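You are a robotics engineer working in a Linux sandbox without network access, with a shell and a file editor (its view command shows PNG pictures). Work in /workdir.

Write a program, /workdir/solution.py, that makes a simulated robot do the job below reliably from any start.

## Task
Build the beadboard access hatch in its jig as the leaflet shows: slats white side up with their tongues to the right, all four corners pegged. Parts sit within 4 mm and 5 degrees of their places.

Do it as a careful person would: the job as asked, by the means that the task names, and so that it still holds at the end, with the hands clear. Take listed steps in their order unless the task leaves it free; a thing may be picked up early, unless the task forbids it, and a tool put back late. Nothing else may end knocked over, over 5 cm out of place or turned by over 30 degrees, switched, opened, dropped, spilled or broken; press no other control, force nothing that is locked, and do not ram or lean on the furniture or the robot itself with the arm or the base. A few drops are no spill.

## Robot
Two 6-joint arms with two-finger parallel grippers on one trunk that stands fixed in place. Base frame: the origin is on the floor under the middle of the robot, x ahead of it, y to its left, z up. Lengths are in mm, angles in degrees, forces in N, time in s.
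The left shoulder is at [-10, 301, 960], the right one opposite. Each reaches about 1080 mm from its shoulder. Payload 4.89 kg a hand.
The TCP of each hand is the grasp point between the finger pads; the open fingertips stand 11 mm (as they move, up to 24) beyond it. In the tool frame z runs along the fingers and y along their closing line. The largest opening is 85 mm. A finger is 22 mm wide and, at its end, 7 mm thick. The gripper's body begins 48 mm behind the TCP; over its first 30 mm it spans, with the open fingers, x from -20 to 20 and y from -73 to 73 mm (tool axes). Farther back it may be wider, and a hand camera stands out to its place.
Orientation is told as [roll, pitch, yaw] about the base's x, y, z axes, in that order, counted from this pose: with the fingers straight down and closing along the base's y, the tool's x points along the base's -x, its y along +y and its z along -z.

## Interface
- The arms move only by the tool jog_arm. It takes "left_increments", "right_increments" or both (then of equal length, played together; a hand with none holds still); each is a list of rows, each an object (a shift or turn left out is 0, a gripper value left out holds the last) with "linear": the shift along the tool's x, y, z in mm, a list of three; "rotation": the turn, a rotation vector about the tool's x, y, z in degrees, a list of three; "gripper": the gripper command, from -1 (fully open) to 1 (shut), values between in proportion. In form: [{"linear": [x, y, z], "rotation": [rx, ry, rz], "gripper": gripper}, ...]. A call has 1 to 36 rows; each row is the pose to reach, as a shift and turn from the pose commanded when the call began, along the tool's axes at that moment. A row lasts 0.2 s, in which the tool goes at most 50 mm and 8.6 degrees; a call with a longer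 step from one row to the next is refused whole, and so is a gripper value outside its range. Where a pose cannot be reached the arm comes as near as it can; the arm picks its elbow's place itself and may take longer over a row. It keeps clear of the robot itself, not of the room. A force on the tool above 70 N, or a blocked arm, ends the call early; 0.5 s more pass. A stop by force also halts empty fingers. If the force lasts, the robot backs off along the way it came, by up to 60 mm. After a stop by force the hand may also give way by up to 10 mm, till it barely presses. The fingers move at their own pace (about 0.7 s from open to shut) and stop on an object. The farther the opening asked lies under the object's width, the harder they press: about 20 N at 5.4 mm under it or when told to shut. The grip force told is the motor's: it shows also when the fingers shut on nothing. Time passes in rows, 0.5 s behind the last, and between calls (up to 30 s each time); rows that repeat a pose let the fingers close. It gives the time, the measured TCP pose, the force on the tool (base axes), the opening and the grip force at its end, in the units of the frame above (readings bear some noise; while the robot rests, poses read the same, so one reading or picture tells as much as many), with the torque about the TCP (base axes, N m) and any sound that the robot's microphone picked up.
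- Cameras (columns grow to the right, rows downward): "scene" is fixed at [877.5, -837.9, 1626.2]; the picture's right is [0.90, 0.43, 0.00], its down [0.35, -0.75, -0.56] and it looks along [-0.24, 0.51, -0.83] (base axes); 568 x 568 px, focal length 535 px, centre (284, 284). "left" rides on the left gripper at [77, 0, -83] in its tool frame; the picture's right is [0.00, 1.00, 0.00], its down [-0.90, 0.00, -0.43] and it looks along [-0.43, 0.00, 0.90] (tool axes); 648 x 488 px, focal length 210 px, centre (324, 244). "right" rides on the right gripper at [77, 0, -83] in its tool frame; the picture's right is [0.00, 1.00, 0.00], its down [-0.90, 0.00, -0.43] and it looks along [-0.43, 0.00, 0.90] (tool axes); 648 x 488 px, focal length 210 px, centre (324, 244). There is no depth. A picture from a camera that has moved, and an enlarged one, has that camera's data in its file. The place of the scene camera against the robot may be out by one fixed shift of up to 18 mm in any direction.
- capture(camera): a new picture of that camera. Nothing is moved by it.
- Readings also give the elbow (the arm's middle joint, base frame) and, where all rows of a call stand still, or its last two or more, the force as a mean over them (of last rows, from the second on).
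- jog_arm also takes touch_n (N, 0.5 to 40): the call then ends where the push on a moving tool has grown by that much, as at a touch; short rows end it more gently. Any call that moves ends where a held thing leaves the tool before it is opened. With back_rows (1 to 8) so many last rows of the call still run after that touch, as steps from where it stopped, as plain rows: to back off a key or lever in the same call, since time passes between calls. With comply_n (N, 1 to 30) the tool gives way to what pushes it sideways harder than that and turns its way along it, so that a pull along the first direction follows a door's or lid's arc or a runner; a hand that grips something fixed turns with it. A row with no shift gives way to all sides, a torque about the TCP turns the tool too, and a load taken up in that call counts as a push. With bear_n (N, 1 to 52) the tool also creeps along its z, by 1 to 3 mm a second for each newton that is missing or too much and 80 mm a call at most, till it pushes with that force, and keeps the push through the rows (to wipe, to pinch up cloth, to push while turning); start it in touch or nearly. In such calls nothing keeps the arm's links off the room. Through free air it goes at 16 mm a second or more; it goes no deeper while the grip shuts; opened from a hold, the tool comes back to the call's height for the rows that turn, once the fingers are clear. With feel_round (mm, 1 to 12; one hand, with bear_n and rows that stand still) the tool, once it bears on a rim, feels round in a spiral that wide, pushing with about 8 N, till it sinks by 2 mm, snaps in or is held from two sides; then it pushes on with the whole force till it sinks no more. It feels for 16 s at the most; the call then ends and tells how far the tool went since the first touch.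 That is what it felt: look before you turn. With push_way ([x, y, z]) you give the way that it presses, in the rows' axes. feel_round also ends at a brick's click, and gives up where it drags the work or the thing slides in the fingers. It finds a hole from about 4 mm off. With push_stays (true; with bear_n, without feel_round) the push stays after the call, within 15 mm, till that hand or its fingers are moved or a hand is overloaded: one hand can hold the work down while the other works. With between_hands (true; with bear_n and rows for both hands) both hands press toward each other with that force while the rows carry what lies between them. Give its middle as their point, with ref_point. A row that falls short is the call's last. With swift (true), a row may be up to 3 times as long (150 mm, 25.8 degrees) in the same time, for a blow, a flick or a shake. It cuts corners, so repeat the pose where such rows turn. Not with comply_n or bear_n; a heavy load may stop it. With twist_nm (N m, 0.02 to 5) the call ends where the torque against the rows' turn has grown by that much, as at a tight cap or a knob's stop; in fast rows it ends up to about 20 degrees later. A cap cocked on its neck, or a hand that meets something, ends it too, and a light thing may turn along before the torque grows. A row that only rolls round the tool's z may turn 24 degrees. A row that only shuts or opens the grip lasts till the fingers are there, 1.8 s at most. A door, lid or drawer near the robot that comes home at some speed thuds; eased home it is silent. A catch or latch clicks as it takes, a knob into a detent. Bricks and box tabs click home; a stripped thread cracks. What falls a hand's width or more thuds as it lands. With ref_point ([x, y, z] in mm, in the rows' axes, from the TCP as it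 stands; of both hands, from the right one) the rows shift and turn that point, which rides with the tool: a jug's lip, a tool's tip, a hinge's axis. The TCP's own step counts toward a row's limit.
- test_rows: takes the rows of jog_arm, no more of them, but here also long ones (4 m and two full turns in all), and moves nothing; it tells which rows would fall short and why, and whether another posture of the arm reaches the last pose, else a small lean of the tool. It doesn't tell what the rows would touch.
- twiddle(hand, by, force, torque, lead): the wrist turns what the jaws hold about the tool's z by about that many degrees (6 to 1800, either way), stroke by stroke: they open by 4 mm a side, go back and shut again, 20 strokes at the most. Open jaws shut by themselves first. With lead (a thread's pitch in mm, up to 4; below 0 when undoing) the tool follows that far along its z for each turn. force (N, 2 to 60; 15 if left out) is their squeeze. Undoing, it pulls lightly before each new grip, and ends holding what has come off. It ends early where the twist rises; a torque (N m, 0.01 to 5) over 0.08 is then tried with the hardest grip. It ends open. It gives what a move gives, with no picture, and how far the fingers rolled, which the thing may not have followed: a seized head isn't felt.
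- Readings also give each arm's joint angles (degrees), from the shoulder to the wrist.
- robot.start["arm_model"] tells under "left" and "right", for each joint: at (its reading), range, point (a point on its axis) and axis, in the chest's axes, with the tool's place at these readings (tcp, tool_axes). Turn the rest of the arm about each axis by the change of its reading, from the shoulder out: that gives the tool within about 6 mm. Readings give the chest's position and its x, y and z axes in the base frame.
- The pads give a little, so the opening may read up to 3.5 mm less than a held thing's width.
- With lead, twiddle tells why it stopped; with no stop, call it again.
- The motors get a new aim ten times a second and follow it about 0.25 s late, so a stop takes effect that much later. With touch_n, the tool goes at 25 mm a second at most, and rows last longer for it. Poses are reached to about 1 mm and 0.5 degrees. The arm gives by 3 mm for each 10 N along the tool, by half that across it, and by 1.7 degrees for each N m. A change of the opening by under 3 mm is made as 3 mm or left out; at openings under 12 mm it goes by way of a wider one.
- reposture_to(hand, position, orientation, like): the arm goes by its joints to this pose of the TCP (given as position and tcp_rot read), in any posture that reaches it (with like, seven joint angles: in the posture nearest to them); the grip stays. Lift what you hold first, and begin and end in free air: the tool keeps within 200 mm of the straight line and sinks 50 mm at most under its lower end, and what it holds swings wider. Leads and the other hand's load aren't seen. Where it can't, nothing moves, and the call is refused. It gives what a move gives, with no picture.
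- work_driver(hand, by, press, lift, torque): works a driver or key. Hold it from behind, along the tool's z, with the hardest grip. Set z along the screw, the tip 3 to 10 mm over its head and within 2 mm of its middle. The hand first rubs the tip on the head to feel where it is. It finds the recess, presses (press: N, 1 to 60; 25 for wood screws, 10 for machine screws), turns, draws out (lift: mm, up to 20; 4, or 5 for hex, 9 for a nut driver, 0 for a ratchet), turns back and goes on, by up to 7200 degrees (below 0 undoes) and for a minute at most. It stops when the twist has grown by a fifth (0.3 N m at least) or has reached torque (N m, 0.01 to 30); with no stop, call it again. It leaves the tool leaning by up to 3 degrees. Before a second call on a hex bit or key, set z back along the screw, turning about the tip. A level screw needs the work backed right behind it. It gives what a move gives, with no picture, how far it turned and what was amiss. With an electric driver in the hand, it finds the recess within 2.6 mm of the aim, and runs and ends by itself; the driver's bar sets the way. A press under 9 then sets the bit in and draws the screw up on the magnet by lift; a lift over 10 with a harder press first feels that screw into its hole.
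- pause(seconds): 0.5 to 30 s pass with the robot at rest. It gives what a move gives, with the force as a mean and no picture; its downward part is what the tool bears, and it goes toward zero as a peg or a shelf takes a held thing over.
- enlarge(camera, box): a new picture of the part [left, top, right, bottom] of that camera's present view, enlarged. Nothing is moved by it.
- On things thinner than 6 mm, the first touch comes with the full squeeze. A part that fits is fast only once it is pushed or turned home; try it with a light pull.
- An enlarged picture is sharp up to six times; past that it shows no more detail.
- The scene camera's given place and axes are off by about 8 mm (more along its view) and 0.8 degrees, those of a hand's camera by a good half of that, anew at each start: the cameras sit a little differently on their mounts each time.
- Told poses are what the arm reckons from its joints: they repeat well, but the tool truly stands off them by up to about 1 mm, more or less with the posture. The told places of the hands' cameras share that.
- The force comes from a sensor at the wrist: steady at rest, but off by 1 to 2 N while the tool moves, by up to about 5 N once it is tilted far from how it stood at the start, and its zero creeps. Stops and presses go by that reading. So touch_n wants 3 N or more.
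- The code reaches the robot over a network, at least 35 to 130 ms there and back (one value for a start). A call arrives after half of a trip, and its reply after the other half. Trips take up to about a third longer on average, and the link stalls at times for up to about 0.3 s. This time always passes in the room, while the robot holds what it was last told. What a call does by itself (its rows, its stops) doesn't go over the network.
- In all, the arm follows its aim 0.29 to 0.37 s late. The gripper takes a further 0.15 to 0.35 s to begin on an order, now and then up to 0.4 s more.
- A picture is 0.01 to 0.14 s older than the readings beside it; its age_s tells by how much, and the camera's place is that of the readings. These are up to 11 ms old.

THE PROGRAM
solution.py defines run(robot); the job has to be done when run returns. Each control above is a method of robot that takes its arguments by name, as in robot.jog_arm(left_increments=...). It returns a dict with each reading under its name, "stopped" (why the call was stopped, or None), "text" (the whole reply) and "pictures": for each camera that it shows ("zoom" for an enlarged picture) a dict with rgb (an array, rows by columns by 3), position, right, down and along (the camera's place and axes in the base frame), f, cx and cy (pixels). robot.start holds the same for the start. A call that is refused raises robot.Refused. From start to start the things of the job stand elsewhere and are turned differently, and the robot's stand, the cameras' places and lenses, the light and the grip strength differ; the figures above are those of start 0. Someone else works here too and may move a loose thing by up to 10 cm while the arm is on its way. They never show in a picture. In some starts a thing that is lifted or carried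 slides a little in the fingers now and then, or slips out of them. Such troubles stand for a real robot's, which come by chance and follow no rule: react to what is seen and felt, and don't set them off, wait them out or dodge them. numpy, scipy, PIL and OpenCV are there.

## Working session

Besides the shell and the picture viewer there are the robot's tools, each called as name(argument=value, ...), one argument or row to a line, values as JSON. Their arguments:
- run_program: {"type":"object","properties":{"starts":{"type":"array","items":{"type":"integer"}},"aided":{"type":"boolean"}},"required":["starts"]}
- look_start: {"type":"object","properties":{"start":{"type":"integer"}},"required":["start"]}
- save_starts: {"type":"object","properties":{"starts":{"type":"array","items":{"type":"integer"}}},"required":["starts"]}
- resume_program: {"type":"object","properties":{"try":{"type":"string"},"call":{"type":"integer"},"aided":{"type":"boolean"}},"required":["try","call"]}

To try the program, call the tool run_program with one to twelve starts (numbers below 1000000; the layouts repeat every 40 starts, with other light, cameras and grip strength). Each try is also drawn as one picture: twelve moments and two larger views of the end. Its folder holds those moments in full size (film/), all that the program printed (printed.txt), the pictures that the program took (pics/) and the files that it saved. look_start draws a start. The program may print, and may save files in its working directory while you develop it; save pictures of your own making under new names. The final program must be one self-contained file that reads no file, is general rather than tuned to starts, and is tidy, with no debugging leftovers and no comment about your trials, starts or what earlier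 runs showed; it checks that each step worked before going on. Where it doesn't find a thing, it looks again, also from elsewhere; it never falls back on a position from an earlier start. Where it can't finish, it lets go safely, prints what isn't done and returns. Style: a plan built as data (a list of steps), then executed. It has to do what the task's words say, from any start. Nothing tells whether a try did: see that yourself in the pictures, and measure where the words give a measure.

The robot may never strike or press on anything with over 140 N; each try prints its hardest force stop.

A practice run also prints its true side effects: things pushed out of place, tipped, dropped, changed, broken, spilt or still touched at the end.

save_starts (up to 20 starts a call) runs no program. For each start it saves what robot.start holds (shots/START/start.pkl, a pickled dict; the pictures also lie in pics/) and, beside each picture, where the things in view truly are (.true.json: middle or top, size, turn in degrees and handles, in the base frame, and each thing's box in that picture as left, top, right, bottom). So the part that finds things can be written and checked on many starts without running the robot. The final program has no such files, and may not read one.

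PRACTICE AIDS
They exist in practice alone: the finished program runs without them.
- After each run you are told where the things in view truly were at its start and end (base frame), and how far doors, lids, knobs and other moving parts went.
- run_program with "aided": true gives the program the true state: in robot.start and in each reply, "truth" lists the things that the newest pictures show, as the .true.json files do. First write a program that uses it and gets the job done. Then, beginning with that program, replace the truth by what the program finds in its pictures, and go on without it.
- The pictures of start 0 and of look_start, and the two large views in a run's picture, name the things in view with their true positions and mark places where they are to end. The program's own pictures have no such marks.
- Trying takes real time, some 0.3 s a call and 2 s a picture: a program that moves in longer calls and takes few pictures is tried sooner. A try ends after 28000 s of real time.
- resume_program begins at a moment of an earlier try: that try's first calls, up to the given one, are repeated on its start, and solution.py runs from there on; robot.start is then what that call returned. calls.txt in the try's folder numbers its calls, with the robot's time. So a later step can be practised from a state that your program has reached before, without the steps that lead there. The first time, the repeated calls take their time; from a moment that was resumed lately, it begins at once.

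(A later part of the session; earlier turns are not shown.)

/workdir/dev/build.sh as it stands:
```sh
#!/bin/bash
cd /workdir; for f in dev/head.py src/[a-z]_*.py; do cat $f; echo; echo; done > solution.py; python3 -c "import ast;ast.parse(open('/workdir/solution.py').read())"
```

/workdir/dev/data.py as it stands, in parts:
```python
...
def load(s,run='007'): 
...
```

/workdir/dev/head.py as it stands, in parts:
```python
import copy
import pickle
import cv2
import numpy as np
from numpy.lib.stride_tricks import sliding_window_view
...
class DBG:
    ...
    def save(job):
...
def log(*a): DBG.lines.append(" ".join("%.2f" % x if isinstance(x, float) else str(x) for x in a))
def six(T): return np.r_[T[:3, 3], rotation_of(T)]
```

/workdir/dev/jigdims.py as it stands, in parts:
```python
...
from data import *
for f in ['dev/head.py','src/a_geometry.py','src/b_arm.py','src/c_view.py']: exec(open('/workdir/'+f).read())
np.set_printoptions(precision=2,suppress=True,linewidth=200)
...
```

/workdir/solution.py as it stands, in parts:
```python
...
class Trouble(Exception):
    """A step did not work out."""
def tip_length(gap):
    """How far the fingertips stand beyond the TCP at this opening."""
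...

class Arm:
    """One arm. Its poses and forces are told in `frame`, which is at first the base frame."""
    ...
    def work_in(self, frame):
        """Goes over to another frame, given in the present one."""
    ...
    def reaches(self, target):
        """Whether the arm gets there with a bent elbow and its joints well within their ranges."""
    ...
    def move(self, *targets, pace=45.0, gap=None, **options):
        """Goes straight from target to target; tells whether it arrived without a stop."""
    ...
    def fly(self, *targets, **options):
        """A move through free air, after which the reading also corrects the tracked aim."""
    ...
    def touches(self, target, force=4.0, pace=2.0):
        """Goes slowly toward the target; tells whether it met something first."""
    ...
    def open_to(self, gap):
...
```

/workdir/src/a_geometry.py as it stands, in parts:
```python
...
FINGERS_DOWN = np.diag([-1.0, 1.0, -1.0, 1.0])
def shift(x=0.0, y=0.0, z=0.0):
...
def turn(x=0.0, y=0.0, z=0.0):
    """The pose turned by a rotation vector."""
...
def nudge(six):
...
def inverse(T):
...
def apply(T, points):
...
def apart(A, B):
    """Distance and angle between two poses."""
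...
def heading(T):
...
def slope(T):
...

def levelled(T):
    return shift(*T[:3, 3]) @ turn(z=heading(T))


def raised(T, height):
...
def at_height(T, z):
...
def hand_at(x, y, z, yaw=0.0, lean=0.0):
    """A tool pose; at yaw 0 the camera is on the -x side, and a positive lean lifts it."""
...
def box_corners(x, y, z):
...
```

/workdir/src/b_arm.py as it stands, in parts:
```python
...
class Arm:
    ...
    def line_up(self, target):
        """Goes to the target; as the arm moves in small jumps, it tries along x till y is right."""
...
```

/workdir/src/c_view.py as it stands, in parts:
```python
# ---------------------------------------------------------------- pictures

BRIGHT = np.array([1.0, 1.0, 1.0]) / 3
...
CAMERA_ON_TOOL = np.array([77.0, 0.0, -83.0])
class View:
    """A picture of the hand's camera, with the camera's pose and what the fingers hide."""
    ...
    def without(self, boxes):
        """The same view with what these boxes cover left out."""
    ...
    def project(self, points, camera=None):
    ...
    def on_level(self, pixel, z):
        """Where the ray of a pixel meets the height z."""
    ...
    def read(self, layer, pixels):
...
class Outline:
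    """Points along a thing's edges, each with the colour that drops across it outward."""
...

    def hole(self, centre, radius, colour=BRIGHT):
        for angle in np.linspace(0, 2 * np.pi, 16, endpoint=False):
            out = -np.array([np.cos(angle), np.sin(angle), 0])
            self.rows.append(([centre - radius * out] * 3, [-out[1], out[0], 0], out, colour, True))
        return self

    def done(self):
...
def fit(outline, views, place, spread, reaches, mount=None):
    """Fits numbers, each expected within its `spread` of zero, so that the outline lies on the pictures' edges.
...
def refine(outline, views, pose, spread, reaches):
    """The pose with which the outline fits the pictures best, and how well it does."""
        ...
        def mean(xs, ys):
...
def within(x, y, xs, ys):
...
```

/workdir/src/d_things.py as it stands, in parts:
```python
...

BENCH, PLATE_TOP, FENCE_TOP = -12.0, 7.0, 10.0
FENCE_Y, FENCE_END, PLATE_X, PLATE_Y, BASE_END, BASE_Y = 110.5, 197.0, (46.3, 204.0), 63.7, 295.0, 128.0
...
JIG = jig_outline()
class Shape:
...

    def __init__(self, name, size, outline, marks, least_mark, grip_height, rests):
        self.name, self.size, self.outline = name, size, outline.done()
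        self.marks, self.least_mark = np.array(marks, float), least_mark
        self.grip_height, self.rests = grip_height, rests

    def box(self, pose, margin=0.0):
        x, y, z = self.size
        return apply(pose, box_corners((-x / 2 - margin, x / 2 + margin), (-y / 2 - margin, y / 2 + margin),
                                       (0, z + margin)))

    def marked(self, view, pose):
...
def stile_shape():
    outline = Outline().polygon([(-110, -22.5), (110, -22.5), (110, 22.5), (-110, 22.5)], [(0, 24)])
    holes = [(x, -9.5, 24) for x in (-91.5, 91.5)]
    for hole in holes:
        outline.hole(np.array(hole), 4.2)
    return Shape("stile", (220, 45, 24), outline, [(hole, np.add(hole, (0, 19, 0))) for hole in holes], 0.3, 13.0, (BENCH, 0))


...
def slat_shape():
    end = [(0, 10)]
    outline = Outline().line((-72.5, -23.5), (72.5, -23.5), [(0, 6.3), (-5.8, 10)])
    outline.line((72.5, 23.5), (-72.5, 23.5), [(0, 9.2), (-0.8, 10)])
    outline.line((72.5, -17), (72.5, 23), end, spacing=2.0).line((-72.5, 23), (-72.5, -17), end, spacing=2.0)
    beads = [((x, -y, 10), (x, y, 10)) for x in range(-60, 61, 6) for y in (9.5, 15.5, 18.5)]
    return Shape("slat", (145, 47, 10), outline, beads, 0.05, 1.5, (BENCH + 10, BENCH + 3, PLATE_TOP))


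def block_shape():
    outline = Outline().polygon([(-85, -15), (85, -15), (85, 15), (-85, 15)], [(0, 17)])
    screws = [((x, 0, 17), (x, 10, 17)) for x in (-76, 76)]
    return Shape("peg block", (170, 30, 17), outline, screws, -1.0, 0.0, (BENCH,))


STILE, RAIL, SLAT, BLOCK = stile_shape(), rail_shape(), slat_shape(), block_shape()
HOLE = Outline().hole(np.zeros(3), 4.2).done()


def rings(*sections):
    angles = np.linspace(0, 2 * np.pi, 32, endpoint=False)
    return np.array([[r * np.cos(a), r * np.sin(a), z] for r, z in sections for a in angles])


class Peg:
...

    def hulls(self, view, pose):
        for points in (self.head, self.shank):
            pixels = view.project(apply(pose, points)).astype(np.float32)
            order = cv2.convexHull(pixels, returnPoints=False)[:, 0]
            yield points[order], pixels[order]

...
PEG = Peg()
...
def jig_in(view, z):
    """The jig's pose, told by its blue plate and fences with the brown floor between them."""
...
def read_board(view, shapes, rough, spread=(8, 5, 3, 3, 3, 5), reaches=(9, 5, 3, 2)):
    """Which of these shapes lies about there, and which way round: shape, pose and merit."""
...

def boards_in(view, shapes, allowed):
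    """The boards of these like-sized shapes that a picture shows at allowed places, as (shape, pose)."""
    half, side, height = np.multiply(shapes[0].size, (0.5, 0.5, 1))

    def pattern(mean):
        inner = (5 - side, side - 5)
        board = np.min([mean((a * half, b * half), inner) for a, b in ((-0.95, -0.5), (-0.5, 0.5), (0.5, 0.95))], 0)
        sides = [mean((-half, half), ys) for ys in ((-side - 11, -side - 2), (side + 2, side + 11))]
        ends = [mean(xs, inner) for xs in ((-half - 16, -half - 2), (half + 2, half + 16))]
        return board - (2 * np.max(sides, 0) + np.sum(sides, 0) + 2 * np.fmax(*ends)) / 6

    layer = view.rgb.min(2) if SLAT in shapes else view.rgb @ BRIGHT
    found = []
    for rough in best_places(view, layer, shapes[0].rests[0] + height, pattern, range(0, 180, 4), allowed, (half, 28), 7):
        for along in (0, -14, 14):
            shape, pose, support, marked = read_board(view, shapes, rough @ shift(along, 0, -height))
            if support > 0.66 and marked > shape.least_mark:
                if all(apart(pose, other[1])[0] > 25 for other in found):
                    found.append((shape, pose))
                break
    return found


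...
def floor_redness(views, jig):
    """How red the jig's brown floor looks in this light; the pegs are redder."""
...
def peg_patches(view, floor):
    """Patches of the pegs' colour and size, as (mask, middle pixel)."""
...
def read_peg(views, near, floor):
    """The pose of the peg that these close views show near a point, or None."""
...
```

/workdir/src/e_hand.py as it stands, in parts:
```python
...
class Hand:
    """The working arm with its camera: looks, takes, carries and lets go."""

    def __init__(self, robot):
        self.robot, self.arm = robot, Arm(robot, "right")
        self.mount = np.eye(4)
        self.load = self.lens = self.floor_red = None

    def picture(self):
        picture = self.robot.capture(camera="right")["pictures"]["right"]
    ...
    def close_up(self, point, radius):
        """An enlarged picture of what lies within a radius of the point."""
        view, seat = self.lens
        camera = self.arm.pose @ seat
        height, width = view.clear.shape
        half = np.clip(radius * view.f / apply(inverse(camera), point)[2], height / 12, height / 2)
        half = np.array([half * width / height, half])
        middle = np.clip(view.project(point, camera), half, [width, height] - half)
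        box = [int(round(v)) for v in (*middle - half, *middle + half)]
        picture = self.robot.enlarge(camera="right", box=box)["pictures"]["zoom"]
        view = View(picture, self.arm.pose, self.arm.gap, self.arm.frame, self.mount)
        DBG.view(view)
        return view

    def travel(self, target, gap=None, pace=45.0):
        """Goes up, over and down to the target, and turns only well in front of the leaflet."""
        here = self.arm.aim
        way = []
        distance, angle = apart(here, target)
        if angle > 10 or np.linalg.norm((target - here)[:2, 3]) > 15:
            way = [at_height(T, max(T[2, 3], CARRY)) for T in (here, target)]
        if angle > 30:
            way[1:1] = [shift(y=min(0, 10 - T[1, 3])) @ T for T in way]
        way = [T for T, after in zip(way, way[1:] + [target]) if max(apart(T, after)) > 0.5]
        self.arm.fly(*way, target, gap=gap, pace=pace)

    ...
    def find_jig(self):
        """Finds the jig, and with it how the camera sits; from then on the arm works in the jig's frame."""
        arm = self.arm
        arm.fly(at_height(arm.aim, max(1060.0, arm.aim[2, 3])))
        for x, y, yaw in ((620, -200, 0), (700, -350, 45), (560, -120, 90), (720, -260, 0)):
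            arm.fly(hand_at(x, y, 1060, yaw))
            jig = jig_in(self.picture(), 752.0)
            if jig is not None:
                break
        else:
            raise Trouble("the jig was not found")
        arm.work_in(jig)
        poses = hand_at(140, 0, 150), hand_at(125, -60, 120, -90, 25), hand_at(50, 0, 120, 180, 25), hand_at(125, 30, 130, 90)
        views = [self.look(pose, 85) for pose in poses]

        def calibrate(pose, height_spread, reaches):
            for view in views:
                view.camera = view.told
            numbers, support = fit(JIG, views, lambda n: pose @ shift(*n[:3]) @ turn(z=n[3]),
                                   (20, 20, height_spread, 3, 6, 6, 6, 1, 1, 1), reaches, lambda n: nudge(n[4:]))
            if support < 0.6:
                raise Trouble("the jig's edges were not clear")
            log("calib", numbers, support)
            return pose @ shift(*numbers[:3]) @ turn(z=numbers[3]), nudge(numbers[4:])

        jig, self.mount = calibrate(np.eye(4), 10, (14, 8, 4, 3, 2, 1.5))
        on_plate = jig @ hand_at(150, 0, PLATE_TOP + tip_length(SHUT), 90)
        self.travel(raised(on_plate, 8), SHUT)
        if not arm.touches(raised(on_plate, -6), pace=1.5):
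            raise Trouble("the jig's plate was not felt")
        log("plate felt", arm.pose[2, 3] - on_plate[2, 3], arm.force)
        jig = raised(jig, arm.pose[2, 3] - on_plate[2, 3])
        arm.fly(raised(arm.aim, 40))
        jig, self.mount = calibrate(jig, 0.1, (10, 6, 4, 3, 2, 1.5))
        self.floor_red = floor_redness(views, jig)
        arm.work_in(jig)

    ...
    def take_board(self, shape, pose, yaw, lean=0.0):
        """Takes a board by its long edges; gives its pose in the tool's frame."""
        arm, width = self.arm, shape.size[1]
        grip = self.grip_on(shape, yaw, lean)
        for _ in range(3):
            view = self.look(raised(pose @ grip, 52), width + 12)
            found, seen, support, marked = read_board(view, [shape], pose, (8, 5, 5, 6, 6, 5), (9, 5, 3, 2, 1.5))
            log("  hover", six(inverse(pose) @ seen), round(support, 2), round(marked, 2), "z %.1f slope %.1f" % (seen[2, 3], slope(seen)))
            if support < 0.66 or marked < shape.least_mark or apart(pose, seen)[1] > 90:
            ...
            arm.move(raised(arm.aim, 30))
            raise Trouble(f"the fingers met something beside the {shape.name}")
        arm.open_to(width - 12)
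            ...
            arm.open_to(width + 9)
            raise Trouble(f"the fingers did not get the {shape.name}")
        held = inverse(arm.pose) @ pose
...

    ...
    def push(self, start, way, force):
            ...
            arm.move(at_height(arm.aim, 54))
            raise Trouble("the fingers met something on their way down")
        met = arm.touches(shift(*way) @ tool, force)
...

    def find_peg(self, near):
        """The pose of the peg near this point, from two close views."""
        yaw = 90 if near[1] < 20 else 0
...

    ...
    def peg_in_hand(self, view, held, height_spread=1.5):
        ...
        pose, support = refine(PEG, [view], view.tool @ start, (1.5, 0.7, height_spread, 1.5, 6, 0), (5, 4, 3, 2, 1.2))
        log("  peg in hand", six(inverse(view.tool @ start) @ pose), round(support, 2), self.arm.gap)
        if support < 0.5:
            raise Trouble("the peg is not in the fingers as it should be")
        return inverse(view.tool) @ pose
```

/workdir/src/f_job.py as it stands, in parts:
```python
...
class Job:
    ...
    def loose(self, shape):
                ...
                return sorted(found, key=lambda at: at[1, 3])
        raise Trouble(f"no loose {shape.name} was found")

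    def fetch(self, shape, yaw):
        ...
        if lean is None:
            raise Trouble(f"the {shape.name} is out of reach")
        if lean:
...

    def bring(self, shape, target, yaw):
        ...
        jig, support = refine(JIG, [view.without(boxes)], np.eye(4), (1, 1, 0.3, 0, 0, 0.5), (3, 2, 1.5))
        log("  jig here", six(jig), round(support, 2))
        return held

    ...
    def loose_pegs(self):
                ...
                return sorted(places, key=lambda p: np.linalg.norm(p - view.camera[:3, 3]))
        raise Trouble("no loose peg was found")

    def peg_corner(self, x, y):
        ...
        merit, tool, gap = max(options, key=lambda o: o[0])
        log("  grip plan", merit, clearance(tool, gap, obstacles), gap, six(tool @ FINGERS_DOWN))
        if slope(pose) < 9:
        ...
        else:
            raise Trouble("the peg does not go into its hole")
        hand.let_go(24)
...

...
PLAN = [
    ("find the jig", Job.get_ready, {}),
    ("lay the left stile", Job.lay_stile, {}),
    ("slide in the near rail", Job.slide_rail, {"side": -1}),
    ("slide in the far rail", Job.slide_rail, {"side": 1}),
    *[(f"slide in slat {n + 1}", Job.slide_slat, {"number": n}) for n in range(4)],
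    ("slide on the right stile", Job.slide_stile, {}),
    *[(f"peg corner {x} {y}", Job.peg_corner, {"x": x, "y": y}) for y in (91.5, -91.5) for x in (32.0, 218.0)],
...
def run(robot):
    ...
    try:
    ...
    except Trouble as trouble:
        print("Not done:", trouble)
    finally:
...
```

```bash
cd /workdir && cp -r src /tmp/src_ctx2 && python3 - <<'EOF'
import re
def sub(path, a, b, count=1):
    s=open(path).read(); assert a in s, (path,a); open(path,'w').write(s.replace(a,b,count))
sub('src/a_geometry.py','''def levelled(T):''','''def roll(T):
    """How far a pose is turned about its own x axis out of level."""
    return np.degrees(np.arctan2(T[2, 1], T[2, 2]))


def levelled(T):''')
sub('src/c_view.py','''    def hole(self, centre, radius, colour=BRIGHT):
        for angle in np.linspace(0, 2 * np.pi, 16, endpoint=False):''','''    def hole(self, centre, radius, colour=BRIGHT, count=16):
        for angle in np.linspace(0, 2 * np.pi, count, endpoint=False):''')
sub('src/d_things.py','HOLE = Outline().hole(np.zeros(3), 4.2).done()','HOLE = Outline().hole(np.zeros(3), 4.2, count=40).done()')
sub('src/d_things.py','''    def __init__(self, name, size, outline, marks, least_mark, grip_height, rests):''','''    def __init__(self, name, size, outline, marks, least_mark, grip_height):''')
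sub('src/d_things.py','''        self.grip_height, self.rests = grip_height, rests
''','''        self.grip_height = grip_height
''')
sub('src/d_things.py',', 0.3, 13.0, (BENCH, 0))',', 0.3, 13.0)',2)
sub('src/d_things.py',', 0.05, 1.5, (BENCH + 10, BENCH + 3, PLATE_TOP))',', 0.05, 1.5)')
sub('src/d_things.py',', -1.0, 0.0, (BENCH,))',', -1.0, 0.0)')
sub('src/d_things.py','def boards_in(view, shapes, allowed):\n    """The boards of these like-sized shapes that a picture shows at allowed places, as (shape, pose)."""',
 'def boards_in(view, shapes, level, allowed):\n    """The boards of these like-sized shapes that lie about on this level at allowed places, as (shape, pose)."""')
sub('src/d_things.py','shapes[0].rests[0] + height','level + height')
sub('src/d_things.py','''BENCH, PLATE_TOP, FENCE_TOP = -12.0, 7.0, 10.0''','''BENCH, BATTEN_TOP, PLATE_TOP, FENCE_TOP, HATCH_TOP = -12.0, -2.0, 7.0, 10.0, 24.0''')
sub('src/d_things.py','''    def hulls(self, view, pose):''','''    def box(self, pose, margin=0.0):
        side = (-7.5 - margin, 7.5 + margin)
        return apply(pose, box_corners(side, side, (self.tip - margin, self.top + margin)))

    def hulls(self, view, pose):''')
sub('dev/head.py','import copy\n','import copy\nimport itertools\nfrom collections import namedtuple\n')
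EOF
cat > src/e_grips.py <<'EOF'
# ---------------------------------------------------------------- room for the hand

def hand_points(gap):
    """Points on the fingers, gripper, camera and wrist, in the tool's frame."""
    tip, half = tip_length(gap), gap / 2
    fingers = [box_corners(np.linspace(-11, 11, 5), side * np.array([half, half + 7.3 + 0.1 * up]), (tip - up,))
               for side in (-1, 1) for up in (0, 4, 9, 16, 26)]
    knuckles = box_corners((-14, 0, 14), np.linspace(-half - 27, half + 27, 8), (tip - 38,))
    body = box_corners((-38, 0, 38), (-62, -30, 0, 30, 62), (-65, -110))
    camera = CAMERA_ON_TOOL + box_corners((-24, 0, 24), (-24, 0, 24), (-24, 12))
    wrist = box_corners((-60, 0, 60), (-60, 0, 60), (-190, -280))
    return np.vstack([*fingers, knuckles, body, camera, wrist])


def solid(xs, ys, zs, pose=np.eye(4)):
    """An obstacle: a box, as the pose of its middle and its half sizes."""
    return pose @ shift(*np.mean([xs, ys, zs], 1)), np.diff([xs, ys, zs])[:, 0] / 2


def solid_of(shape, pose):
    corners = shape.box(np.eye(4))
    return solid(*np.transpose([corners.min(0), corners.max(0)]), pose)


FIXTURES = [
    solid((-900, 900), (-900, 900), (-99, BENCH)),
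    solid((-18, BASE_END), (-BASE_Y, BASE_Y), (-99, 0)),
    solid(PLATE_X, (-PLATE_Y, PLATE_Y), (-99, PLATE_TOP)),
    solid((-18, 0), (-BASE_Y, BASE_Y), (-99, FENCE_TOP)),
    solid((-18, FENCE_END), (-BASE_Y, -FENCE_Y), (-99, FENCE_TOP)),
    solid((-18, FENCE_END), (FENCE_Y, BASE_Y), (-99, FENCE_TOP)),
    solid((-260, 300), (0, 200), (0, 330), shift(0, 137, BENCH) @ turn(x=-33)),  # the leaflet
]


def clearance(tool, gap, obstacles):
    """The least distance between the hand and the obstacles; below zero they meet."""
    points = apply(tool, hand_points(gap))
    least = np.inf
    for pose, half in obstacles:
        beyond = np.abs((points - pose[:3, 3]) @ pose[:3, :3]) - half
        least = min(least, (np.linalg.norm(beyond.clip(0), axis=1) + beyond.max(1).clip(None, 0)).min())
    return least


Grip = namedtuple("Grip", "yaw lean along room", defaults=(0.0, 0.0, 9.0))


def tool_on(shape, pose, grip):
    """The tool's pose for a grip on a board's long edges: the closing line level, the fingertips at its grip height."""
    _, width, height = shape.size
    low = height / 2 + width / 2 * abs(np.sin(np.radians(roll(pose))))
    tips = shape.grip_height + 9 * np.sin(np.radians(grip.lean)) - low
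    middle = pose @ shift(z=height / 2) @ turn(x=-roll(pose))
    return middle @ hand_at(grip.along, 0, tips, grip.yaw, grip.lean) @ shift(z=-tip_length(width))


def head_grips(pose):
    """Ways to hold a peg's head so that it can then be set upright into a hole, as (tool pose, drawback)."""
    head, axis = pose[:3, 3], pose[:3, 2]
    tilt = np.degrees(np.arccos(axis[2]))
    if tilt < 9:
        return [(hand_at(*head, yaw) @ shift(z=depth - tip_length(15)), abs(yaw - 90) / 300 + (9 - depth) / 6)
                for yaw in range(-45, 181, 15) for depth in (9.0, 6.0, 3.0)]
    grips = []
    for yaw, sign in ((0, 1), (180, -1)):
        yaw += np.degrees(np.arctan2(axis[1], axis[0]))
        for lean in range(-30, 56, 3):
            angle = abs(tilt - sign * lean)
            for aside in (0.0, 3.0, 6.0) if angle < 43 else ():
                depth = 3.0 + angle / 40
                tool = hand_at(*head, yaw, lean) @ shift(np.sign(lean) * aside, 0, depth - tip_length(15))
                grips.append((tool, angle / 40 + aside / 5 + abs(lean) / 100))
    return grips


def upright(held, tip, yaw):
    """The tool's pose, at this yaw, that holds the peg upright with its tip at a point."""
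    axis = FINGERS_DOWN[:3, :3] @ held[:3, 2]
    righting = np.cross(axis, [0, 0, 1])
    righting *= np.degrees(np.arccos(axis[2].clip(-1, 1))) / (np.linalg.norm(righting) + 1e-9)
    tool = turn(z=yaw) @ turn(*righting) @ FINGERS_DOWN
    return shift(*tip - apply(tool @ held, [0, 0, PEG.tip])) @ tool
EOF
rm src/e_hand.py src/f_job.py
cat > src/f_hand.py <<'EOF'
# ---------------------------------------------------------------- seeing and handling

SKY = 41.0     # above this height the hand and its load clear the hatch and all pegs
SHUT = 0.0


class Hand:
    """The working arm with its camera: looks, takes, carries and lets go."""

    def __init__(self, robot):
        self.robot, self.arm = robot, Arm(robot, "right")
        self.mount = np.eye(4)              # how the camera truly sits
        self.lens = self.floor_red = None
        self.load = self.held = None        # the kind of thing in the fingers, and its pose in the tool's frame
        self.asked = SHUT                   # the opening asked for to squeeze it

    @property
    def carried(self):
        return self.arm.pose @ self.held

    def holds(self):
        return self.load is not None and self.arm.gap > self.asked + 3

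    def picture(self):
        picture = self.robot.capture(camera="right")["pictures"]["right"]
        view = View(picture, self.arm.pose, self.arm.gap, self.arm.frame, self.mount)
        self.lens = view, inverse(view.tool) @ view.camera
        DBG.view(view)
        return view

    def close_up(self, point, radius):
        """An enlarged picture of what lies within a radius of the point."""
        view, seat = self.lens
        camera = self.arm.pose @ seat
        height, width = view.clear.shape
        half = np.clip(radius * view.f / apply(inverse(camera), point)[2], height / 12, height / 2)
        half = np.array([half * width / height, half])
        middle = np.clip(view.project(point, camera), half, [width, height] - half)
        box = [int(round(v)) for v in (*middle - half, *middle + half)]
        picture = self.robot.enlarge(camera="right", box=box)["pictures"]["zoom"]
        view = View(picture, self.arm.pose, self.arm.gap, self.arm.frame, self.mount)
        DBG.view(view)
        return view

    def aloft(self, tool):
        """The same pose, raised if need be till the hand and its load pass over everything."""
        points = hand_points(15)
        if self.load is not None:
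            points = np.vstack([points, self.load.box(self.held)])
        return raised(tool, max(0.0, SKY - apply(tool, points)[:, 2].min()))

    def travel(self, target, gap=None):
        """Goes up, over and down to the target, and turns only well in front of the leaflet."""
        here, way = self.arm.aim, []
        angle = apart(here, target)[1]
        if angle > 10 or np.linalg.norm((target - here)[:2, 3]) > 15:
            way = [self.aloft(here), self.aloft(target)]
        if angle > 30:
            way[1:1] = [shift(y=min(0, 10 - T[1, 3])) @ T for T in way]
        way = [T for T, after in zip(way, way[1:] + [target]) if max(apart(T, after)) > 0.5]
        self.arm.fly(*way, target, gap=gap)

    def look(self, pose, gap=85):
        self.travel(pose, gap)
        return self.picture()

    def find_jig(self):
        """Finds the jig, and with it how the camera sits; from then on the arm works in the jig's frame."""
        arm = self.arm
        arm.work_in(inverse(arm.frame))
        arm.fly(at_height(arm.aim, max(1060.0, arm.aim[2, 3])))
        for x, y, yaw in ((620, -200, 0), (700, -350, 45), (560, -120, 90), (720, -260, 0)):
            arm.fly(hand_at(x, y, 1060, yaw))
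            jig = jig_in(self.picture(), 752.0)
            if jig is not None:
                break
        else:
            raise Trouble("the jig was not found")
        arm.work_in(jig)
        poses = hand_at(140, 0, 150), hand_at(125, -60, 120, -90, 25), hand_at(50, 0, 120, 180, 25), hand_at(125, 30, 130, 90)
        views = [self.look(pose) for pose in poses]

        def calibrate(pose, height_spread, reaches):
            for view in views:
                view.camera = view.told
            numbers, support = fit(JIG, views, lambda n: pose @ shift(*n[:3]) @ turn(z=n[3]),
                                   (20, 20, height_spread, 3, 6, 6, 6, 1, 1, 1), reaches, lambda n: nudge(n[4:]))
            log("  calib", numbers, support)
            if support < 0.6:
                raise Trouble("the jig's edges were not clear")
            return pose @ shift(*numbers[:3]) @ turn(z=numbers[3]), nudge(numbers[4:])

        jig, self.mount = calibrate(np.eye(4), 10, (14, 8, 4, 3, 2, 1.5))
        on_plate = jig @ hand_at(150, 0, PLATE_TOP + tip_length(SHUT), 90)
        self.travel(raised(on_plate, 8), SHUT)
        if not arm.touches(raised(on_plate, -6), pace=1.5):
            raise Trouble("the jig's plate was not felt")
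        log("  plate felt", arm.pose[2, 3] - on_plate[2, 3], arm.force)
        jig = raised(jig, arm.pose[2, 3] - on_plate[2, 3])
        arm.fly(raised(arm.aim, 40))
        jig, self.mount = calibrate(jig, 0.1, (10, 6, 4, 3, 2, 1.5))
        self.floor_red = floor_redness(views, jig)
        arm.work_in(jig)

    def take(self, shape, pose, tool, opening, asked):
        """Comes down round a thing from just over it, shuts the fingers and lifts it."""
        arm = self.arm
        if arm.touches(tool, 5.0, 3.0) and arm.pose[2, 3] > tool[2, 3] + 1.5:
            log("  met", arm.pose[2, 3] - tool[2, 3], arm.stopped)
            raise Trouble(f"the fingers met something beside the {shape.name}")
        arm.open_to(asked)
        self.load, self.held, self.asked = shape, inverse(arm.pose) @ pose, asked
        log("  grip", arm.gap, arm.squeeze, arm.force, six(inverse(tool) @ arm.pose))
        if not self.holds() or arm.gap > opening - 1.5:
            self.let_go(opening)
            raise Trouble(f"the fingers did not get the {shape.name}")
        arm.fly(raised(arm.aim, 30), pace=15.0)

    def let_go(self, gap):
        self.arm.open_to(gap)
        self.load = None
        self.arm.move(raised(self.arm.aim, 25))

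    def put_down(self, pose):
        """Sets the load down in this pose and lets go; tells whether the place was free."""
        tool = pose @ inverse(self.held)
        self.travel(self.aloft(tool))
        self.arm.touches(raised(tool, -8), 4.0, 4.0)
        log("  put down", pose[:3, 3], self.arm.pose[2, 3] - tool[2, 3])
        if self.arm.pose[2, 3] > tool[2, 3] + 8:
            return False
        self.let_go(self.arm.gap + 9)
        return True

    def best_grip(self, shape, pose, yaw, obstacles):
        """The least leaning grip on a board that the arm reaches, where the fingers have most room, and its merit."""
        def merit(grip):
            room = clearance(tool_on(shape, pose, grip), shape.size[1] + grip.room, obstacles)
            return min(room, 3.0) + grip.room / 10 - abs(grip.along) / 30 - grip.lean / 10

        for lean, turned in itertools.product(range(0, 51, 5), (yaw, yaw + 180)):
            tool = tool_on(shape, pose, Grip(turned, lean))
            if self.arm.reaches(tool) and self.arm.reaches(raised(tool, 55)):
                grips = [Grip(turned, lean, along, room) for along in (0, -15, 15, -30, 30) for room in (9, 5)]
                return max((merit(grip), grip) for grip in grips)
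        return -np.inf, None

    def take_board(self, shape, pose, yaw, obstacles):
        """Takes a board; gives where it lay, and whether the grip is square and at this yaw to the board."""
        width = shape.size[1]
        for _ in range(3):
            merit, grip = self.best_grip(shape, pose, yaw, obstacles)
            if grip is None:
                raise Trouble(f"the {shape.name} is out of reach")
            view = self.look(raised(tool_on(shape, pose, grip), 52), width + 12)
            kind, seen, support, marked = read_board(view, like(shape), pose, (8, 5, 5, 6, 6, 5), (9, 5, 3, 2, 1.5))
            log("  hover", kind.name, six(inverse(pose) @ seen), support, marked, "z %.1f slope %.1f" % (seen[2, 3], slope(seen)), merit, tuple(grip))
            if kind is not shape or support < 0.66 or marked < shape.least_mark:
                raise Trouble(f"the {shape.name} is not where it was seen")
            settled = max(apart(pose, seen)) < 8
            pose = levelled(seen) if slope(seen) < 2.5 else seen
            if settled:
                break
        else:
            raise Trouble(f"the {shape.name} could not be made out")
        tool = tool_on(shape, pose, grip)
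        self.arm.fly(raised(tool, shape.box(pose)[:, 2].max() + 5 - tool[2, 3] + tip_length(width)), gap=width + grip.room)
        self.take(shape, pose, tool, width + grip.room, width - 12)
        return pose, grip.yaw == yaw and grip.lean == 0 and abs(roll(pose)) < 6

    def see_board(self):
        """Looks how the board sits in the fingers now; gives the view."""
        view = self.picture()
        fits = (refine(self.load.outline, [view], self.carried @ turn(y=pitch), (8, 1, 3, 1.5, 6, 1), (9, 5, 3, 2, 1.5))
                for pitch in (0, -10, 10))
        pose, support = next((found for found in fits if found[1] > 0.6), (None, 0))
        if pose is None or not self.holds():
            raise Trouble(f"the {self.load.name} is not in the fingers as it should be")
        log("  in hand", six(inverse(self.carried) @ pose), support, "gap", self.arm.gap)
        self.held = inverse(view.tool) @ pose
        return view

    def regrip(self, height):
        """Lets go of the board, which lies on the jig's floor, and takes it anew with the fingertips at this height."""
        arm, width = self.arm, self.load.size[1]
        pose = at_height(levelled(self.carried), 0.0)
        arm.open_to(width + 6)
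        arm.move(hand_at(*arm.pose[:2, 3], height + tip_length(width), heading(arm.pose @ FINGERS_DOWN)))
        arm.open_to(self.asked)
        self.held = inverse(arm.pose) @ pose
        self.see_board()

    def push(self, tips, way, force):
        """Pushes with the shut fingers, whose tips come down at the given point; gives where they stop."""
        arm = self.arm
        tool = hand_at(*tips, 90) @ shift(z=-tip_length(SHUT))
        self.travel(at_height(tool, HATCH_TOP + 5 + tip_length(SHUT)), SHUT)
        if arm.touches(tool, 5.0, 4.0):
            raise Trouble("the fingers met something on their way down")
        arm.touches(shift(*way) @ tool, force)
        end = arm.pose[:3, 3].copy()
        log("  push", end, arm.force, bool(arm.stopped))
        back = shift(*-4 * np.divide(way, np.linalg.norm(way))) @ arm.aim
        arm.move(back, self.aloft(back))
        return end

    def find_peg(self, near):
        """The pose of the peg near this point, from two close views."""
        over = hand_at(near[0], near[1], 66, 90 if near[1] < 20 else 0)
        views = []
        for pose in (over @ shift(x=-CAMERA_ON_TOOL[0]), over):
            self.travel(pose, 60)
            views.append(self.close_up(near, 38))
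        pose = read_peg(views, near, self.floor_red)
        if pose is None:
            raise Trouble("the peg is not where it was seen")
        return pose

    def see_peg(self, view, height_spread):
        """Looks how the peg sits in the fingers now."""
        across, axis = np.array([0.0, 1.0, 0.0]), self.held[:3, 2] * [1, 0, 1]
        axis /= np.linalg.norm(axis)
        start = shift(self.held[0, 3], 0, self.held[2, 3])
        start[:3, :3] = np.transpose([np.cross(across, axis), across, axis])
        fits = [refine(PEG, [view], view.tool @ start @ shift(z=-slid), (1.5, 0.7, height_spread, 1.5, 6, 0), (5, 4, 3, 2, 1.2))
                for slid in (0, 2 * height_spread, 4 * height_spread)]
        pose, support = max(fits, key=lambda found: found[1] - apart(found[0], view.tool @ start)[0] / 100)
        log("  peg in hand", six(inverse(view.tool @ start) @ pose), support, self.arm.gap, np.array([f[1] for f in fits]))
        if support < 0.5 or not self.holds():
            raise Trouble("the peg is not in the fingers as it should be")
        self.held = inverse(view.tool) @ pose
EOF
cat > src/g_job.py <<'EOF'
# ---------------------------------------------------------------- the job

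Part = namedtuple("Part", "name shape pose")

LEFT_STILE = Part("left stile", STILE, shift(22.5) @ turn(z=90))
RIGHT_STILE = Part("right stile", STILE, shift(227.5) @ turn(z=-90))
RAILS = [Part("near rail", RAIL, shift(125, -87.5) @ turn(z=180)), Part("far rail", RAIL, shift(125, 87.5))]
SLATS = [Part(f"slat {n + 1}", SLAT, shift(60.5 + 42.2 * n, 0, PLATE_TOP) @ turn(z=90)) for n in range(4)]

BAR_VIEWS = [hand_at(-150, -20, 280), hand_at(-260, -20, 260, 180), hand_at(-180, -100, 200), hand_at(-180, 60, 200),
             hand_at(120, -40, 260)]
SLAT_VIEWS = [hand_at(300, -30, 190, 180, 25), hand_at(290, -140, 150, 180, 25), hand_at(300, 40, 150, 180, 25),
              hand_at(120, -40, 260, 180)]
PEG_VIEWS = [hand_at(170, -130, 190, 90), hand_at(-10, -50, 190, 90), hand_at(330, -60, 190, 90),
             hand_at(150, 60, 230, 90), hand_at(-180, -60, 220, 90)]


def on_bench(x, y):
    return within(x, y, (-450, 640), (-260, 175)) & ~within(x, y, (290, 640), (145, 175))


class Job:
    """The steps of the job. A step that raises Trouble can be begun anew after `recover`."""

    def __init__(self, robot):
        self.robot, self.hand = robot, Hand(robot)
        self.arm = self.hand.arm
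        self.built = {}       # the parts that are in their places, by name, as (shape, pose)
        self.vacated = []     # where boards lay flat, as (shape, pose): room to set things down
        self.tried = []       # the places of things reached for in the present step
        self.left_at = None   # the pose in which the fingers last left or lost a thing
        self.block = None

    def attempt(self, title, step, details):
        """Carries a step out, with a few fresh beginnings; tells whether it worked."""
        self.tried = []
        for _ in range(5):
            try:
                step(self, *details)
                return True
            except (Trouble, self.robot.Refused) as trouble:
                print(f"Trouble with '{title}': {trouble}")
                log("  TROUBLE", str(trouble)[:160], self.arm.pose[:3, 3], self.arm.gap)
                self.recover()
        return False

    def recover(self):
        """Leaves the hand empty and in free air."""
        hand = self.hand
        for _ in range(3):
            try:
                if hand.holds():
                    self.set_aside()
                elif hand.load is not None:
                    self.left_at, hand.load = hand.carried, None
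                self.arm.fly(hand.aloft(self.arm.aim))
                return
            except (Trouble, self.robot.Refused) as trouble:
                print("Trouble with freeing the hand:", trouble)

    def get_ready(self):
        other = Arm(self.robot, "left")
        other.fly(at_height(other.aim, max(1100.0, other.aim[2, 3])), hand_at(300, 520, 1150))
        self.hand.find_jig()

    def stand_clear(self):
        self.arm.move(raised(self.arm.aim, 60))

    # ------------------------------------------------------------ finding and fetching

    def obstacles(self):
        return FIXTURES + [solid_of(shape, pose) for shape, pose in self.built.values()]

    def unbuilt(self, view):
        return view.without(shape.box(pose, 1.0) for shape, pose in self.built.values())

    def views(self, poses):
        """Views from these poses in turn; after a mishap, first from over the place where the thing was left."""
        if self.tried and self.left_at is not None:
            poses = [hand_at(self.left_at[0, 3], self.left_at[1, 3] + 50, 190, 90), *poses]
        return (self.hand.look(pose) for pose in poses if self.arm.reaches(pose))

    def tries_at(self, point):
        return sum(np.linalg.norm((point - earlier)[:2]) < 12 for earlier in self.tried)

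    def choose_board(self, shape, yaw):
        """The loose board of this shape that is best to take: its pose and the obstacles round it."""
        poses, level = (SLAT_VIEWS, BATTEN_TOP) if shape is SLAT else (BAR_VIEWS, BENCH)
        options = []
        for view in self.views(poses):
            for z in (level, 8.0, HATCH_TOP) if self.tried else (level,):
                boards = boards_in(self.unbuilt(view) if z < HATCH_TOP else view, like(shape), z, on_bench)
                boards = [(kind, pose) for kind, pose in boards
                          if all(apart(pose, built)[0] > 15 for _, built in self.built.values())]
                log("  seen", z, [(kind.name, *pose[:3, 3].round().tolist(), round(heading(pose)), round(slope(pose))) for kind, pose in boards])
                for kind, pose in boards:
                    if kind is shape:
                        obstacles = self.obstacles() + [solid_of(*other) for other in boards if other[1] is not pose]
                        merit = self.hand.best_grip(shape, pose, yaw, obstacles)[0]
                        astray = self.tried and self.left_at is not None and apart(pose, self.left_at)[0] < 60
                        options.append((merit + 4 * bool(astray) - 5 * self.tries_at(pose[:3, 3]) - pose[1, 3] / 500, pose, obstacles))
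                if any(kind is shape for kind, _ in boards):
                    break
            if any(option[0] > -3 for option in options):
                break
        if not options:
            raise Trouble(f"no loose {shape.name} was found")
        return max(options, key=lambda option: option[0])[1:]

    def set_aside(self):
        """Puts what the fingers hold down where a board has lain; gives its pose there."""
        hand = self.hand
        shape, now = hand.load, hand.carried
        places = [pose for kind, pose in self.vacated[::-1] if kind is not SLAT or shape is SLAT]
        for place in places + [shift(260) @ turn(z=90)]:
            turned = 180 * (abs(heading(inverse(place) @ now)) > 90)
            pose = place @ turn(z=turned) @ (turn(y=81) if shape is PEG else turn(x=roll(now)))
            pose = raised(pose, place[2, 3] - shape.box(pose)[:, 2].min())
            if self.arm.reaches(hand.aloft(pose @ inverse(hand.held))) and hand.put_down(pose):
                self.left_at = pose
                return place @ turn(z=turned)
        raise Trouble(f"there is no room to put the {shape.name} down")

    def bring(self, part, place, yaw):
        """Fetches a board for this part and holds it over a place, with the hand at this yaw."""
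        hand, shape = self.hand, part.shape
        yaw = round(yaw - heading(place)) % 360
        pose, obstacles = self.choose_board(shape, yaw)
        self.tried.append(pose[:3, 3])
        self.left_at = None
        pose, square = hand.take_board(shape, pose, yaw, obstacles)
        if not square:
            pose, square = hand.take_board(shape, self.set_aside(), yaw, obstacles)
        elif slope(pose) < 2.5 and pose[2, 3] < BATTEN_TOP + 2 and not within(*pose[:2, 3], (-30, 310), (-260, 175)):
            self.vacated.append((shape, pose))
        if not square:
            raise Trouble(f"the {shape.name} cannot be gripped squarely")
        hand.see_board()
        hand.travel(at_height(place, 33) @ inverse(hand.held))
        view = hand.see_board()
        log("  jig here", *(lambda f: (six(f[0]), f[1]))(refine(JIG, [self.unbuilt(view).without([shape.box(hand.carried, 1.0)])], np.eye(4), (1, 1, 0.3, 0, 0, 0.5), (3, 2, 1.5))))

    # ------------------------------------------------------------ building

    def lower(self, place, above, force):
        """Lowers the board to the jig's floor; where it catches, it is tried a little aside."""
        hand, arm = self.hand, self.arm
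        for _ in range(6):
            arm.line_up(at_height(place, above) @ inverse(hand.held))
            arm.touches(at_height(place, -6) @ inverse(hand.held), force)
            log("  lowered", hand.carried[:3, 3] - [*place[:2, 3], 0], heading(inverse(place) @ hand.carried), arm.force, arm.moment)
            if abs(hand.carried[2, 3]) < 1.2 and hand.holds():
                return
            hand.see_board()
            caught = hand.carried
            log("  caught", caught[:3, 3] - [*place[:2, 3], 0], "pitch", np.degrees(caught[2, 0]))
            if hand.load.box(caught)[:, 2].max() < hand.load.size[2] + 2.5:
                return
            if abs(caught[2, 0]) > 0.02:
                place = place @ shift(x=-0.8 * np.sign(caught[2, 0]))
            else:
                inward = np.sign(apply(inverse(place), (125, 0, 0))[1])
                place = place @ shift(y=0.7 * (inward if caught[2, 3] > PLATE_TOP + 1 else -inward))
            arm.move(raised(arm.aim, 10))
        raise Trouble(f"the {hand.load.name} does not go down into the jig")

    def slide(self, way, force):
        """Slides the board till it meets something; gives its pose then."""
        self.arm.touches(shift(*way) @ self.arm.aim, force)
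        log("  slid", np.array(way), bool(self.arm.stopped), self.hand.carried[:3, 3], heading(self.hand.carried), self.arm.force, self.arm.moment)
        return self.hand.carried

    def leave(self):
        self.left_at = self.hand.carried
        self.hand.let_go(self.hand.load.size[1] + 7)

    def middle(self):
        """The y midway between the two rails."""
        return np.mean([self.built[rail.name][1][1, 3] for rail in RAILS])

    def lay_stile(self, part):
        place = shift(0.3) @ part.pose
        self.bring(part, place, 90)
        self.lower(place, 13, 10.0)
        self.arm.move(raised(self.arm.aim, 1))
        self.slide((-6, 0, 0), 5.0)
        self.leave()

    def slide_rail(self, part):
        side = np.sign(part.pose[1, 3])
        place = shift(31, -0.4 * side) @ part.pose
        self.bring(part, place, 0)
        self.lower(place, 13, 10.0)
        self.arm.move(raised(self.arm.aim, 0.3))
        self.slide((0, 6 * side, 0), 8.0)
        for aside, up in ((0, 0), (-0.6, 0.4), (0.6, -0.4), (1.2, 0)):
            start = self.arm.aim
            if self.slide((-42, 0, 0), 8.0)[0, 3] < part.pose[0, 3] + 5:
                break
            self.arm.move(shift(0, aside * side, up) @ start)
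        self.leave()

    def slide_slat(self, part):
        hand, arm = self.hand, self.arm
        place = shift(238.5, self.middle()) @ turn(z=90)
        self.bring(part, place, 90)
        self.lower(place, 20, 5.0)
        tips = apply(inverse(hand.held), (0, 0, tip_length(arm.gap)))[2]
        if not 0.6 < tips < 3.5 or slope(hand.held) > 2:
            hand.regrip(SLAT.grip_height)
            self.lower(place, 4, 5.0)
        floor = arm.pose[2, 3]
        for up in (0, -0.7, 0.7, 0, -1.3, 1.3):
            start = at_height(place @ inverse(hand.held), floor + PLATE_TOP + up)
            arm.line_up(start)
            log("  level", arm.pose[2, 3] - floor - PLATE_TOP, hand.carried[1, 3])
            if self.slide((part.pose[0, 3] + 18 - place[0, 3], 0, 0), 10.0)[0, 3] < 215:
                return self.leave()
            arm.move(start)
        raise Trouble("the slat does not enter the rails' grooves")

    def slide_stile(self, part):
        hand, arm = self.hand, self.arm
        place = shift(30, self.middle()) @ part.pose
        self.bring(part, place, 90)
        self.lower(place, 20, 10.0)
        hand.regrip(18.3)
        for _ in range(6):
            arm.line_up(at_height(place @ inverse(hand.held), arm.aim[2, 3]))
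            log("  lined", hand.carried[:3, 3], heading(hand.carried))
            reached = self.slide((part.pose[0, 3] - 12 - place[0, 3], 0, 0), 15.0)
            if reached[0, 3] < part.pose[0, 3] + 5:
                return self.leave()
            place = shift(y=0.7 * np.sign(heading(inverse(place) @ reached))) @ place
            arm.move(shift(place[0, 3] - reached[0, 3]) @ arm.aim)
            hand.see_board()
        raise Trouble("the stile does not go onto the tenons")

    def seat(self, part):
        """Looks where the part lies, and pushes it home to the left till it is in its place."""
        shape, home = part.shape, part.pose
        half = np.ptp(shape.box(home)[:, 0]) / 2
        x = self.left_at[0, 3]
        for force in (12.0, 20.0, 30.0, None):
            view = self.hand.look(hand_at(x + half - 15, 0.45 * home[1, 3] + 35, 105, 90))
            view = view if part is RIGHT_STILE else self.unbuilt(view)
            fits = [refine(shape.outline, [view], shift(guess - home[0, 3]) @ home, (3, 3, 0, 0, 0, 1), (5, 3, 2, 1.5))
                    for guess in (x, x - 5, x + 5, home[0, 3])]
            pose, support = max(fits, key=lambda found: found[1] + shape.marked(view, found[0]))
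            log("  check", (pose - home)[:3, 3], heading(inverse(home) @ pose), support, shape.marked(view, pose))
            if support < 0.4 or shape.marked(view, pose) < shape.least_mark:
                raise Trouble(f"the {part.name} is not seen in the jig")
            distance, angle = apart(pose, home)
            if pose[0, 3] < home[0, 3] + 1.3 and distance < 3 and angle < 2 or force is None and distance < 3 and angle < 2:
                self.built[part.name] = shape, pose
                return
            if force:
                tips = pose[0, 3] + half + 13, home[1, 3], PLATE_TOP + 1.5
                x = self.hand.push(tips, (home[0, 3] - pose[0, 3] - 20, 0, 0), force)[0] - half - 6
                self.left_at = shift(x - home[0, 3]) @ home
        raise Trouble(f"the {part.name} does not go home")

    # ------------------------------------------------------------ pegging

    def loose_pegs(self):
        """Rough places of the loose pegs, the best to take first."""
        options = []
        for view in self.views(PEG_VIEWS):
            seated = [view.project(pose[:3, 3]) for shape, pose in self.built.values() if shape is PEG]
            pixels = [pixel for _, pixel in peg_patches(view, self.hand.floor_red)
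                      if all(np.linalg.norm(pixel - other) > 10 for other in seated)]
            places = [place for place in (view.on_level(pixel, 8.0) for pixel in pixels) if on_bench(*place[:2])]
            if self.block is None:
                bare = view.without(box_corners((-13, 13), (-13, 13), (-12, 20)) + place for place in places)
                blocks = boards_in(bare, [BLOCK], BENCH, lambda x, y: within(x, y, (0, 250), (-250, -135)))
                self.block = at_height(levelled(blocks[0][1]), BENCH) if blocks else None
                log("  block", self.block if self.block is None else six(self.block))
            log("  pegs", np.array(places).round().tolist())
            options += [p for p in places if all(np.linalg.norm(p - other) > 12 for other in options)]
            if any(not self.tries_at(place) for place in options):
                break
        if not options:
            raise Trouble("no loose peg was found")
        return sorted(options, key=lambda place: (self.tries_at(place), abs(place[0] - 170)))

    def fetch_peg(self):
        hand = self.hand
        near, *others = self.loose_pegs()
        self.tried.append(near)
        self.left_at = None
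        pose = hand.find_peg(near)
        obstacles = self.obstacles() + [solid((-11, 11), (-11, 11), (-20, 16), shift(*place)) for place in others]
        if self.block is not None:
            obstacles.append(solid_of(BLOCK, self.block))
        options = [(min(clearance(tool, gap, obstacles), 3.0) - drawback + gap / 20, tool, gap)
                   for tool, drawback in head_grips(pose) for gap in (21, 27)]
        merit, tool, gap = max(options, key=lambda option: option[0])
        log("  grip plan", merit, clearance(tool, gap, obstacles), gap, six(tool @ FINGERS_DOWN))
        if clearance(tool, gap, obstacles) < 0.5:
            raise Trouble("there is no room to grip the peg")
        hand.travel(raised(tool, 24), gap)
        hand.take(PEG, shift(*pose[:3, 3]) if slope(pose) < 9 else pose, tool, gap, SHUT)

    def set_peg(self, hole):
        """Sticks the held peg into the hole and lets go; gives the hole's place as it was seen."""
        hand, arm = self.hand, self.arm
        height_spread = 1.5
        for aside in ((0, 0), (0, 0), (1.2, 0), (-1.2, 0), (0, 1.2), (0, -1.2)):
            hand.travel(upright(hand.held, hole + [0, 0, 12], 90))
            view = hand.close_up(hole + [0, 0, 16], 32)
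            hand.see_peg(view, height_spread)
            beside = view.without(apply(hand.carried, points) for points in (PEG.shank, PEG.head))
            seen, support = refine(HOLE, [beside], shift(*hole), (2, 2, 0, 0, 0, 0), (3, 3, 2, 1.2))
            log("  hole", seen[:3, 3] - hole, support)
            if support > 0.7:
                hole = seen[:3, 3]
            tool = upright(hand.held, hole + [*aside, 0], 90)
            arm.fly(raised(tool, 4))
            log("  at", apply(hand.carried, [0, 0, PEG.tip]) - hole, hand.carried[:3, 2])
            deepest = min(20.0, apply(tool, hand_points(15))[:, 2].min() - HATCH_TOP - 1.5)
            arm.touches(raised(tool, -deepest), 10.0, 1.5)
            tip = apply(hand.carried, [0, 0, PEG.tip]) - hole
            log("  sunk", tip, deepest, arm.force, bool(arm.stopped))
            if tip[2] < -5:
                self.left_at = hand.carried
                hand.let_go(24)
                return hole
            hand.held, height_spread = hand.held @ shift(z=-tip[2]), 0.3
        raise Trouble("the peg does not go into its hole")

    def peg_corner(self, stile, end):
        hand, arm = self.hand, self.arm
        hole = apply(self.built[stile.name][1], (91.5 * end, -9.5, HATCH_TOP))
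        self.fetch_peg()
        hole = self.set_peg(hole)
        seated = shift(*hole) @ shift(z=4)
        top = hand_at(*apply(seated, (0, 0, PEG.top + tip_length(SHUT))), 90)
        hand.travel(raised(top, 24), SHUT)
        for force in (15.0, 30.0, 40.0):
            arm.touches(raised(top, -8 - force / 2), force, 1.5)
            proud = arm.pose[2, 3] - top[2, 3]
            log("  pressed", proud, arm.force, bool(arm.stopped))
            if proud < 1.0:
                break
        arm.move(raised(arm.aim, 25))
        if abs(proud) > 2.5:
            raise Trouble("the peg is not home")
        self.built[f"peg {end} of the {stile.name}"] = PEG, seated


PLAN = [
    ("find the jig", Job.get_ready, ()),
    ("lay the left stile into the jig", Job.lay_stile, (LEFT_STILE,)),
    ("seat the left stile", Job.seat, (LEFT_STILE,)),
    *[step for part, slide_in in [*((rail, Job.slide_rail) for rail in RAILS), *((slat, Job.slide_slat) for slat in SLATS),
                                  (RIGHT_STILE, Job.slide_stile)]
      for step in ((f"slide in {part.name}", slide_in, (part,)), (f"seat {part.name}", Job.seat, (part,)))],
    ("peg the far left corner", Job.peg_corner, (LEFT_STILE, 1)),
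    ("peg the far right corner", Job.peg_corner, (RIGHT_STILE, -1)),
    ("peg the near left corner", Job.peg_corner, (LEFT_STILE, -1)),
    ("peg the near right corner", Job.peg_corner, (RIGHT_STILE, 1)),
]


def run(robot):
    job = Job(robot)
    try:  # dev
      for number, (title, step, details) in enumerate(PLAN):
        log("==", title)
        if not job.attempt(title, step, details):
            print("Not done:", "; ".join(title for title, _, _ in PLAN[number:]))
            break
      job.stand_clear()
    finally:  # dev
      DBG.save(job)
EOF
python3 - <<'EOF'
s=open('/workdir/src/d_things.py').read()
s=s.replace('''def rings(*sections):''','''def like(shape):
    """The shapes that this one could be taken for, itself among them."""
    return [STILE, RAIL] if shape in (STILE, RAIL) else [shape]


def rings(*sections):''')
open('/workdir/src/d_things.py','w').write(s)
EOF
dev/build.sh && python3 -c "import solution" && python3 -m pyflakes solution.py 2>&1 | head; grep -n "hand_at(\*tips" solution.py
```

```text
python3.13: No module named pyflakes
992:        tool = hand_at(*tips, 90) @ shift(z=-tip_length(SHUT))
```

```bash
cd /workdir && python3 - <<'EOF'
s=open('/workdir/src/g_job.py').read()
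s=s.replace('''            pose = place @ turn(z=turned) @ (turn(y=81) if shape is PEG else turn(x=roll(now)))
''','''            pose = shift(*(place - now)[:3, 3]) @ now if shape is PEG else place @ turn(z=turned) @ turn(x=roll(now))
''')
open('/workdir/src/g_job.py','w').write(s)
EOF
dev/build.sh
cat > dev/l.sh <<'EOF'
#!/bin/bash
# dev/l.sh RUN [grep pattern]
for d in /workdir/runs/$1*; do echo "#### $(basename $d)"; grep -v '\[pic' $d/log.txt | grep -E "${2:-.}" | cut -c1-${W:-190}; done
EOF
chmod +x dev/l.sh
```

```text
(no output)
```

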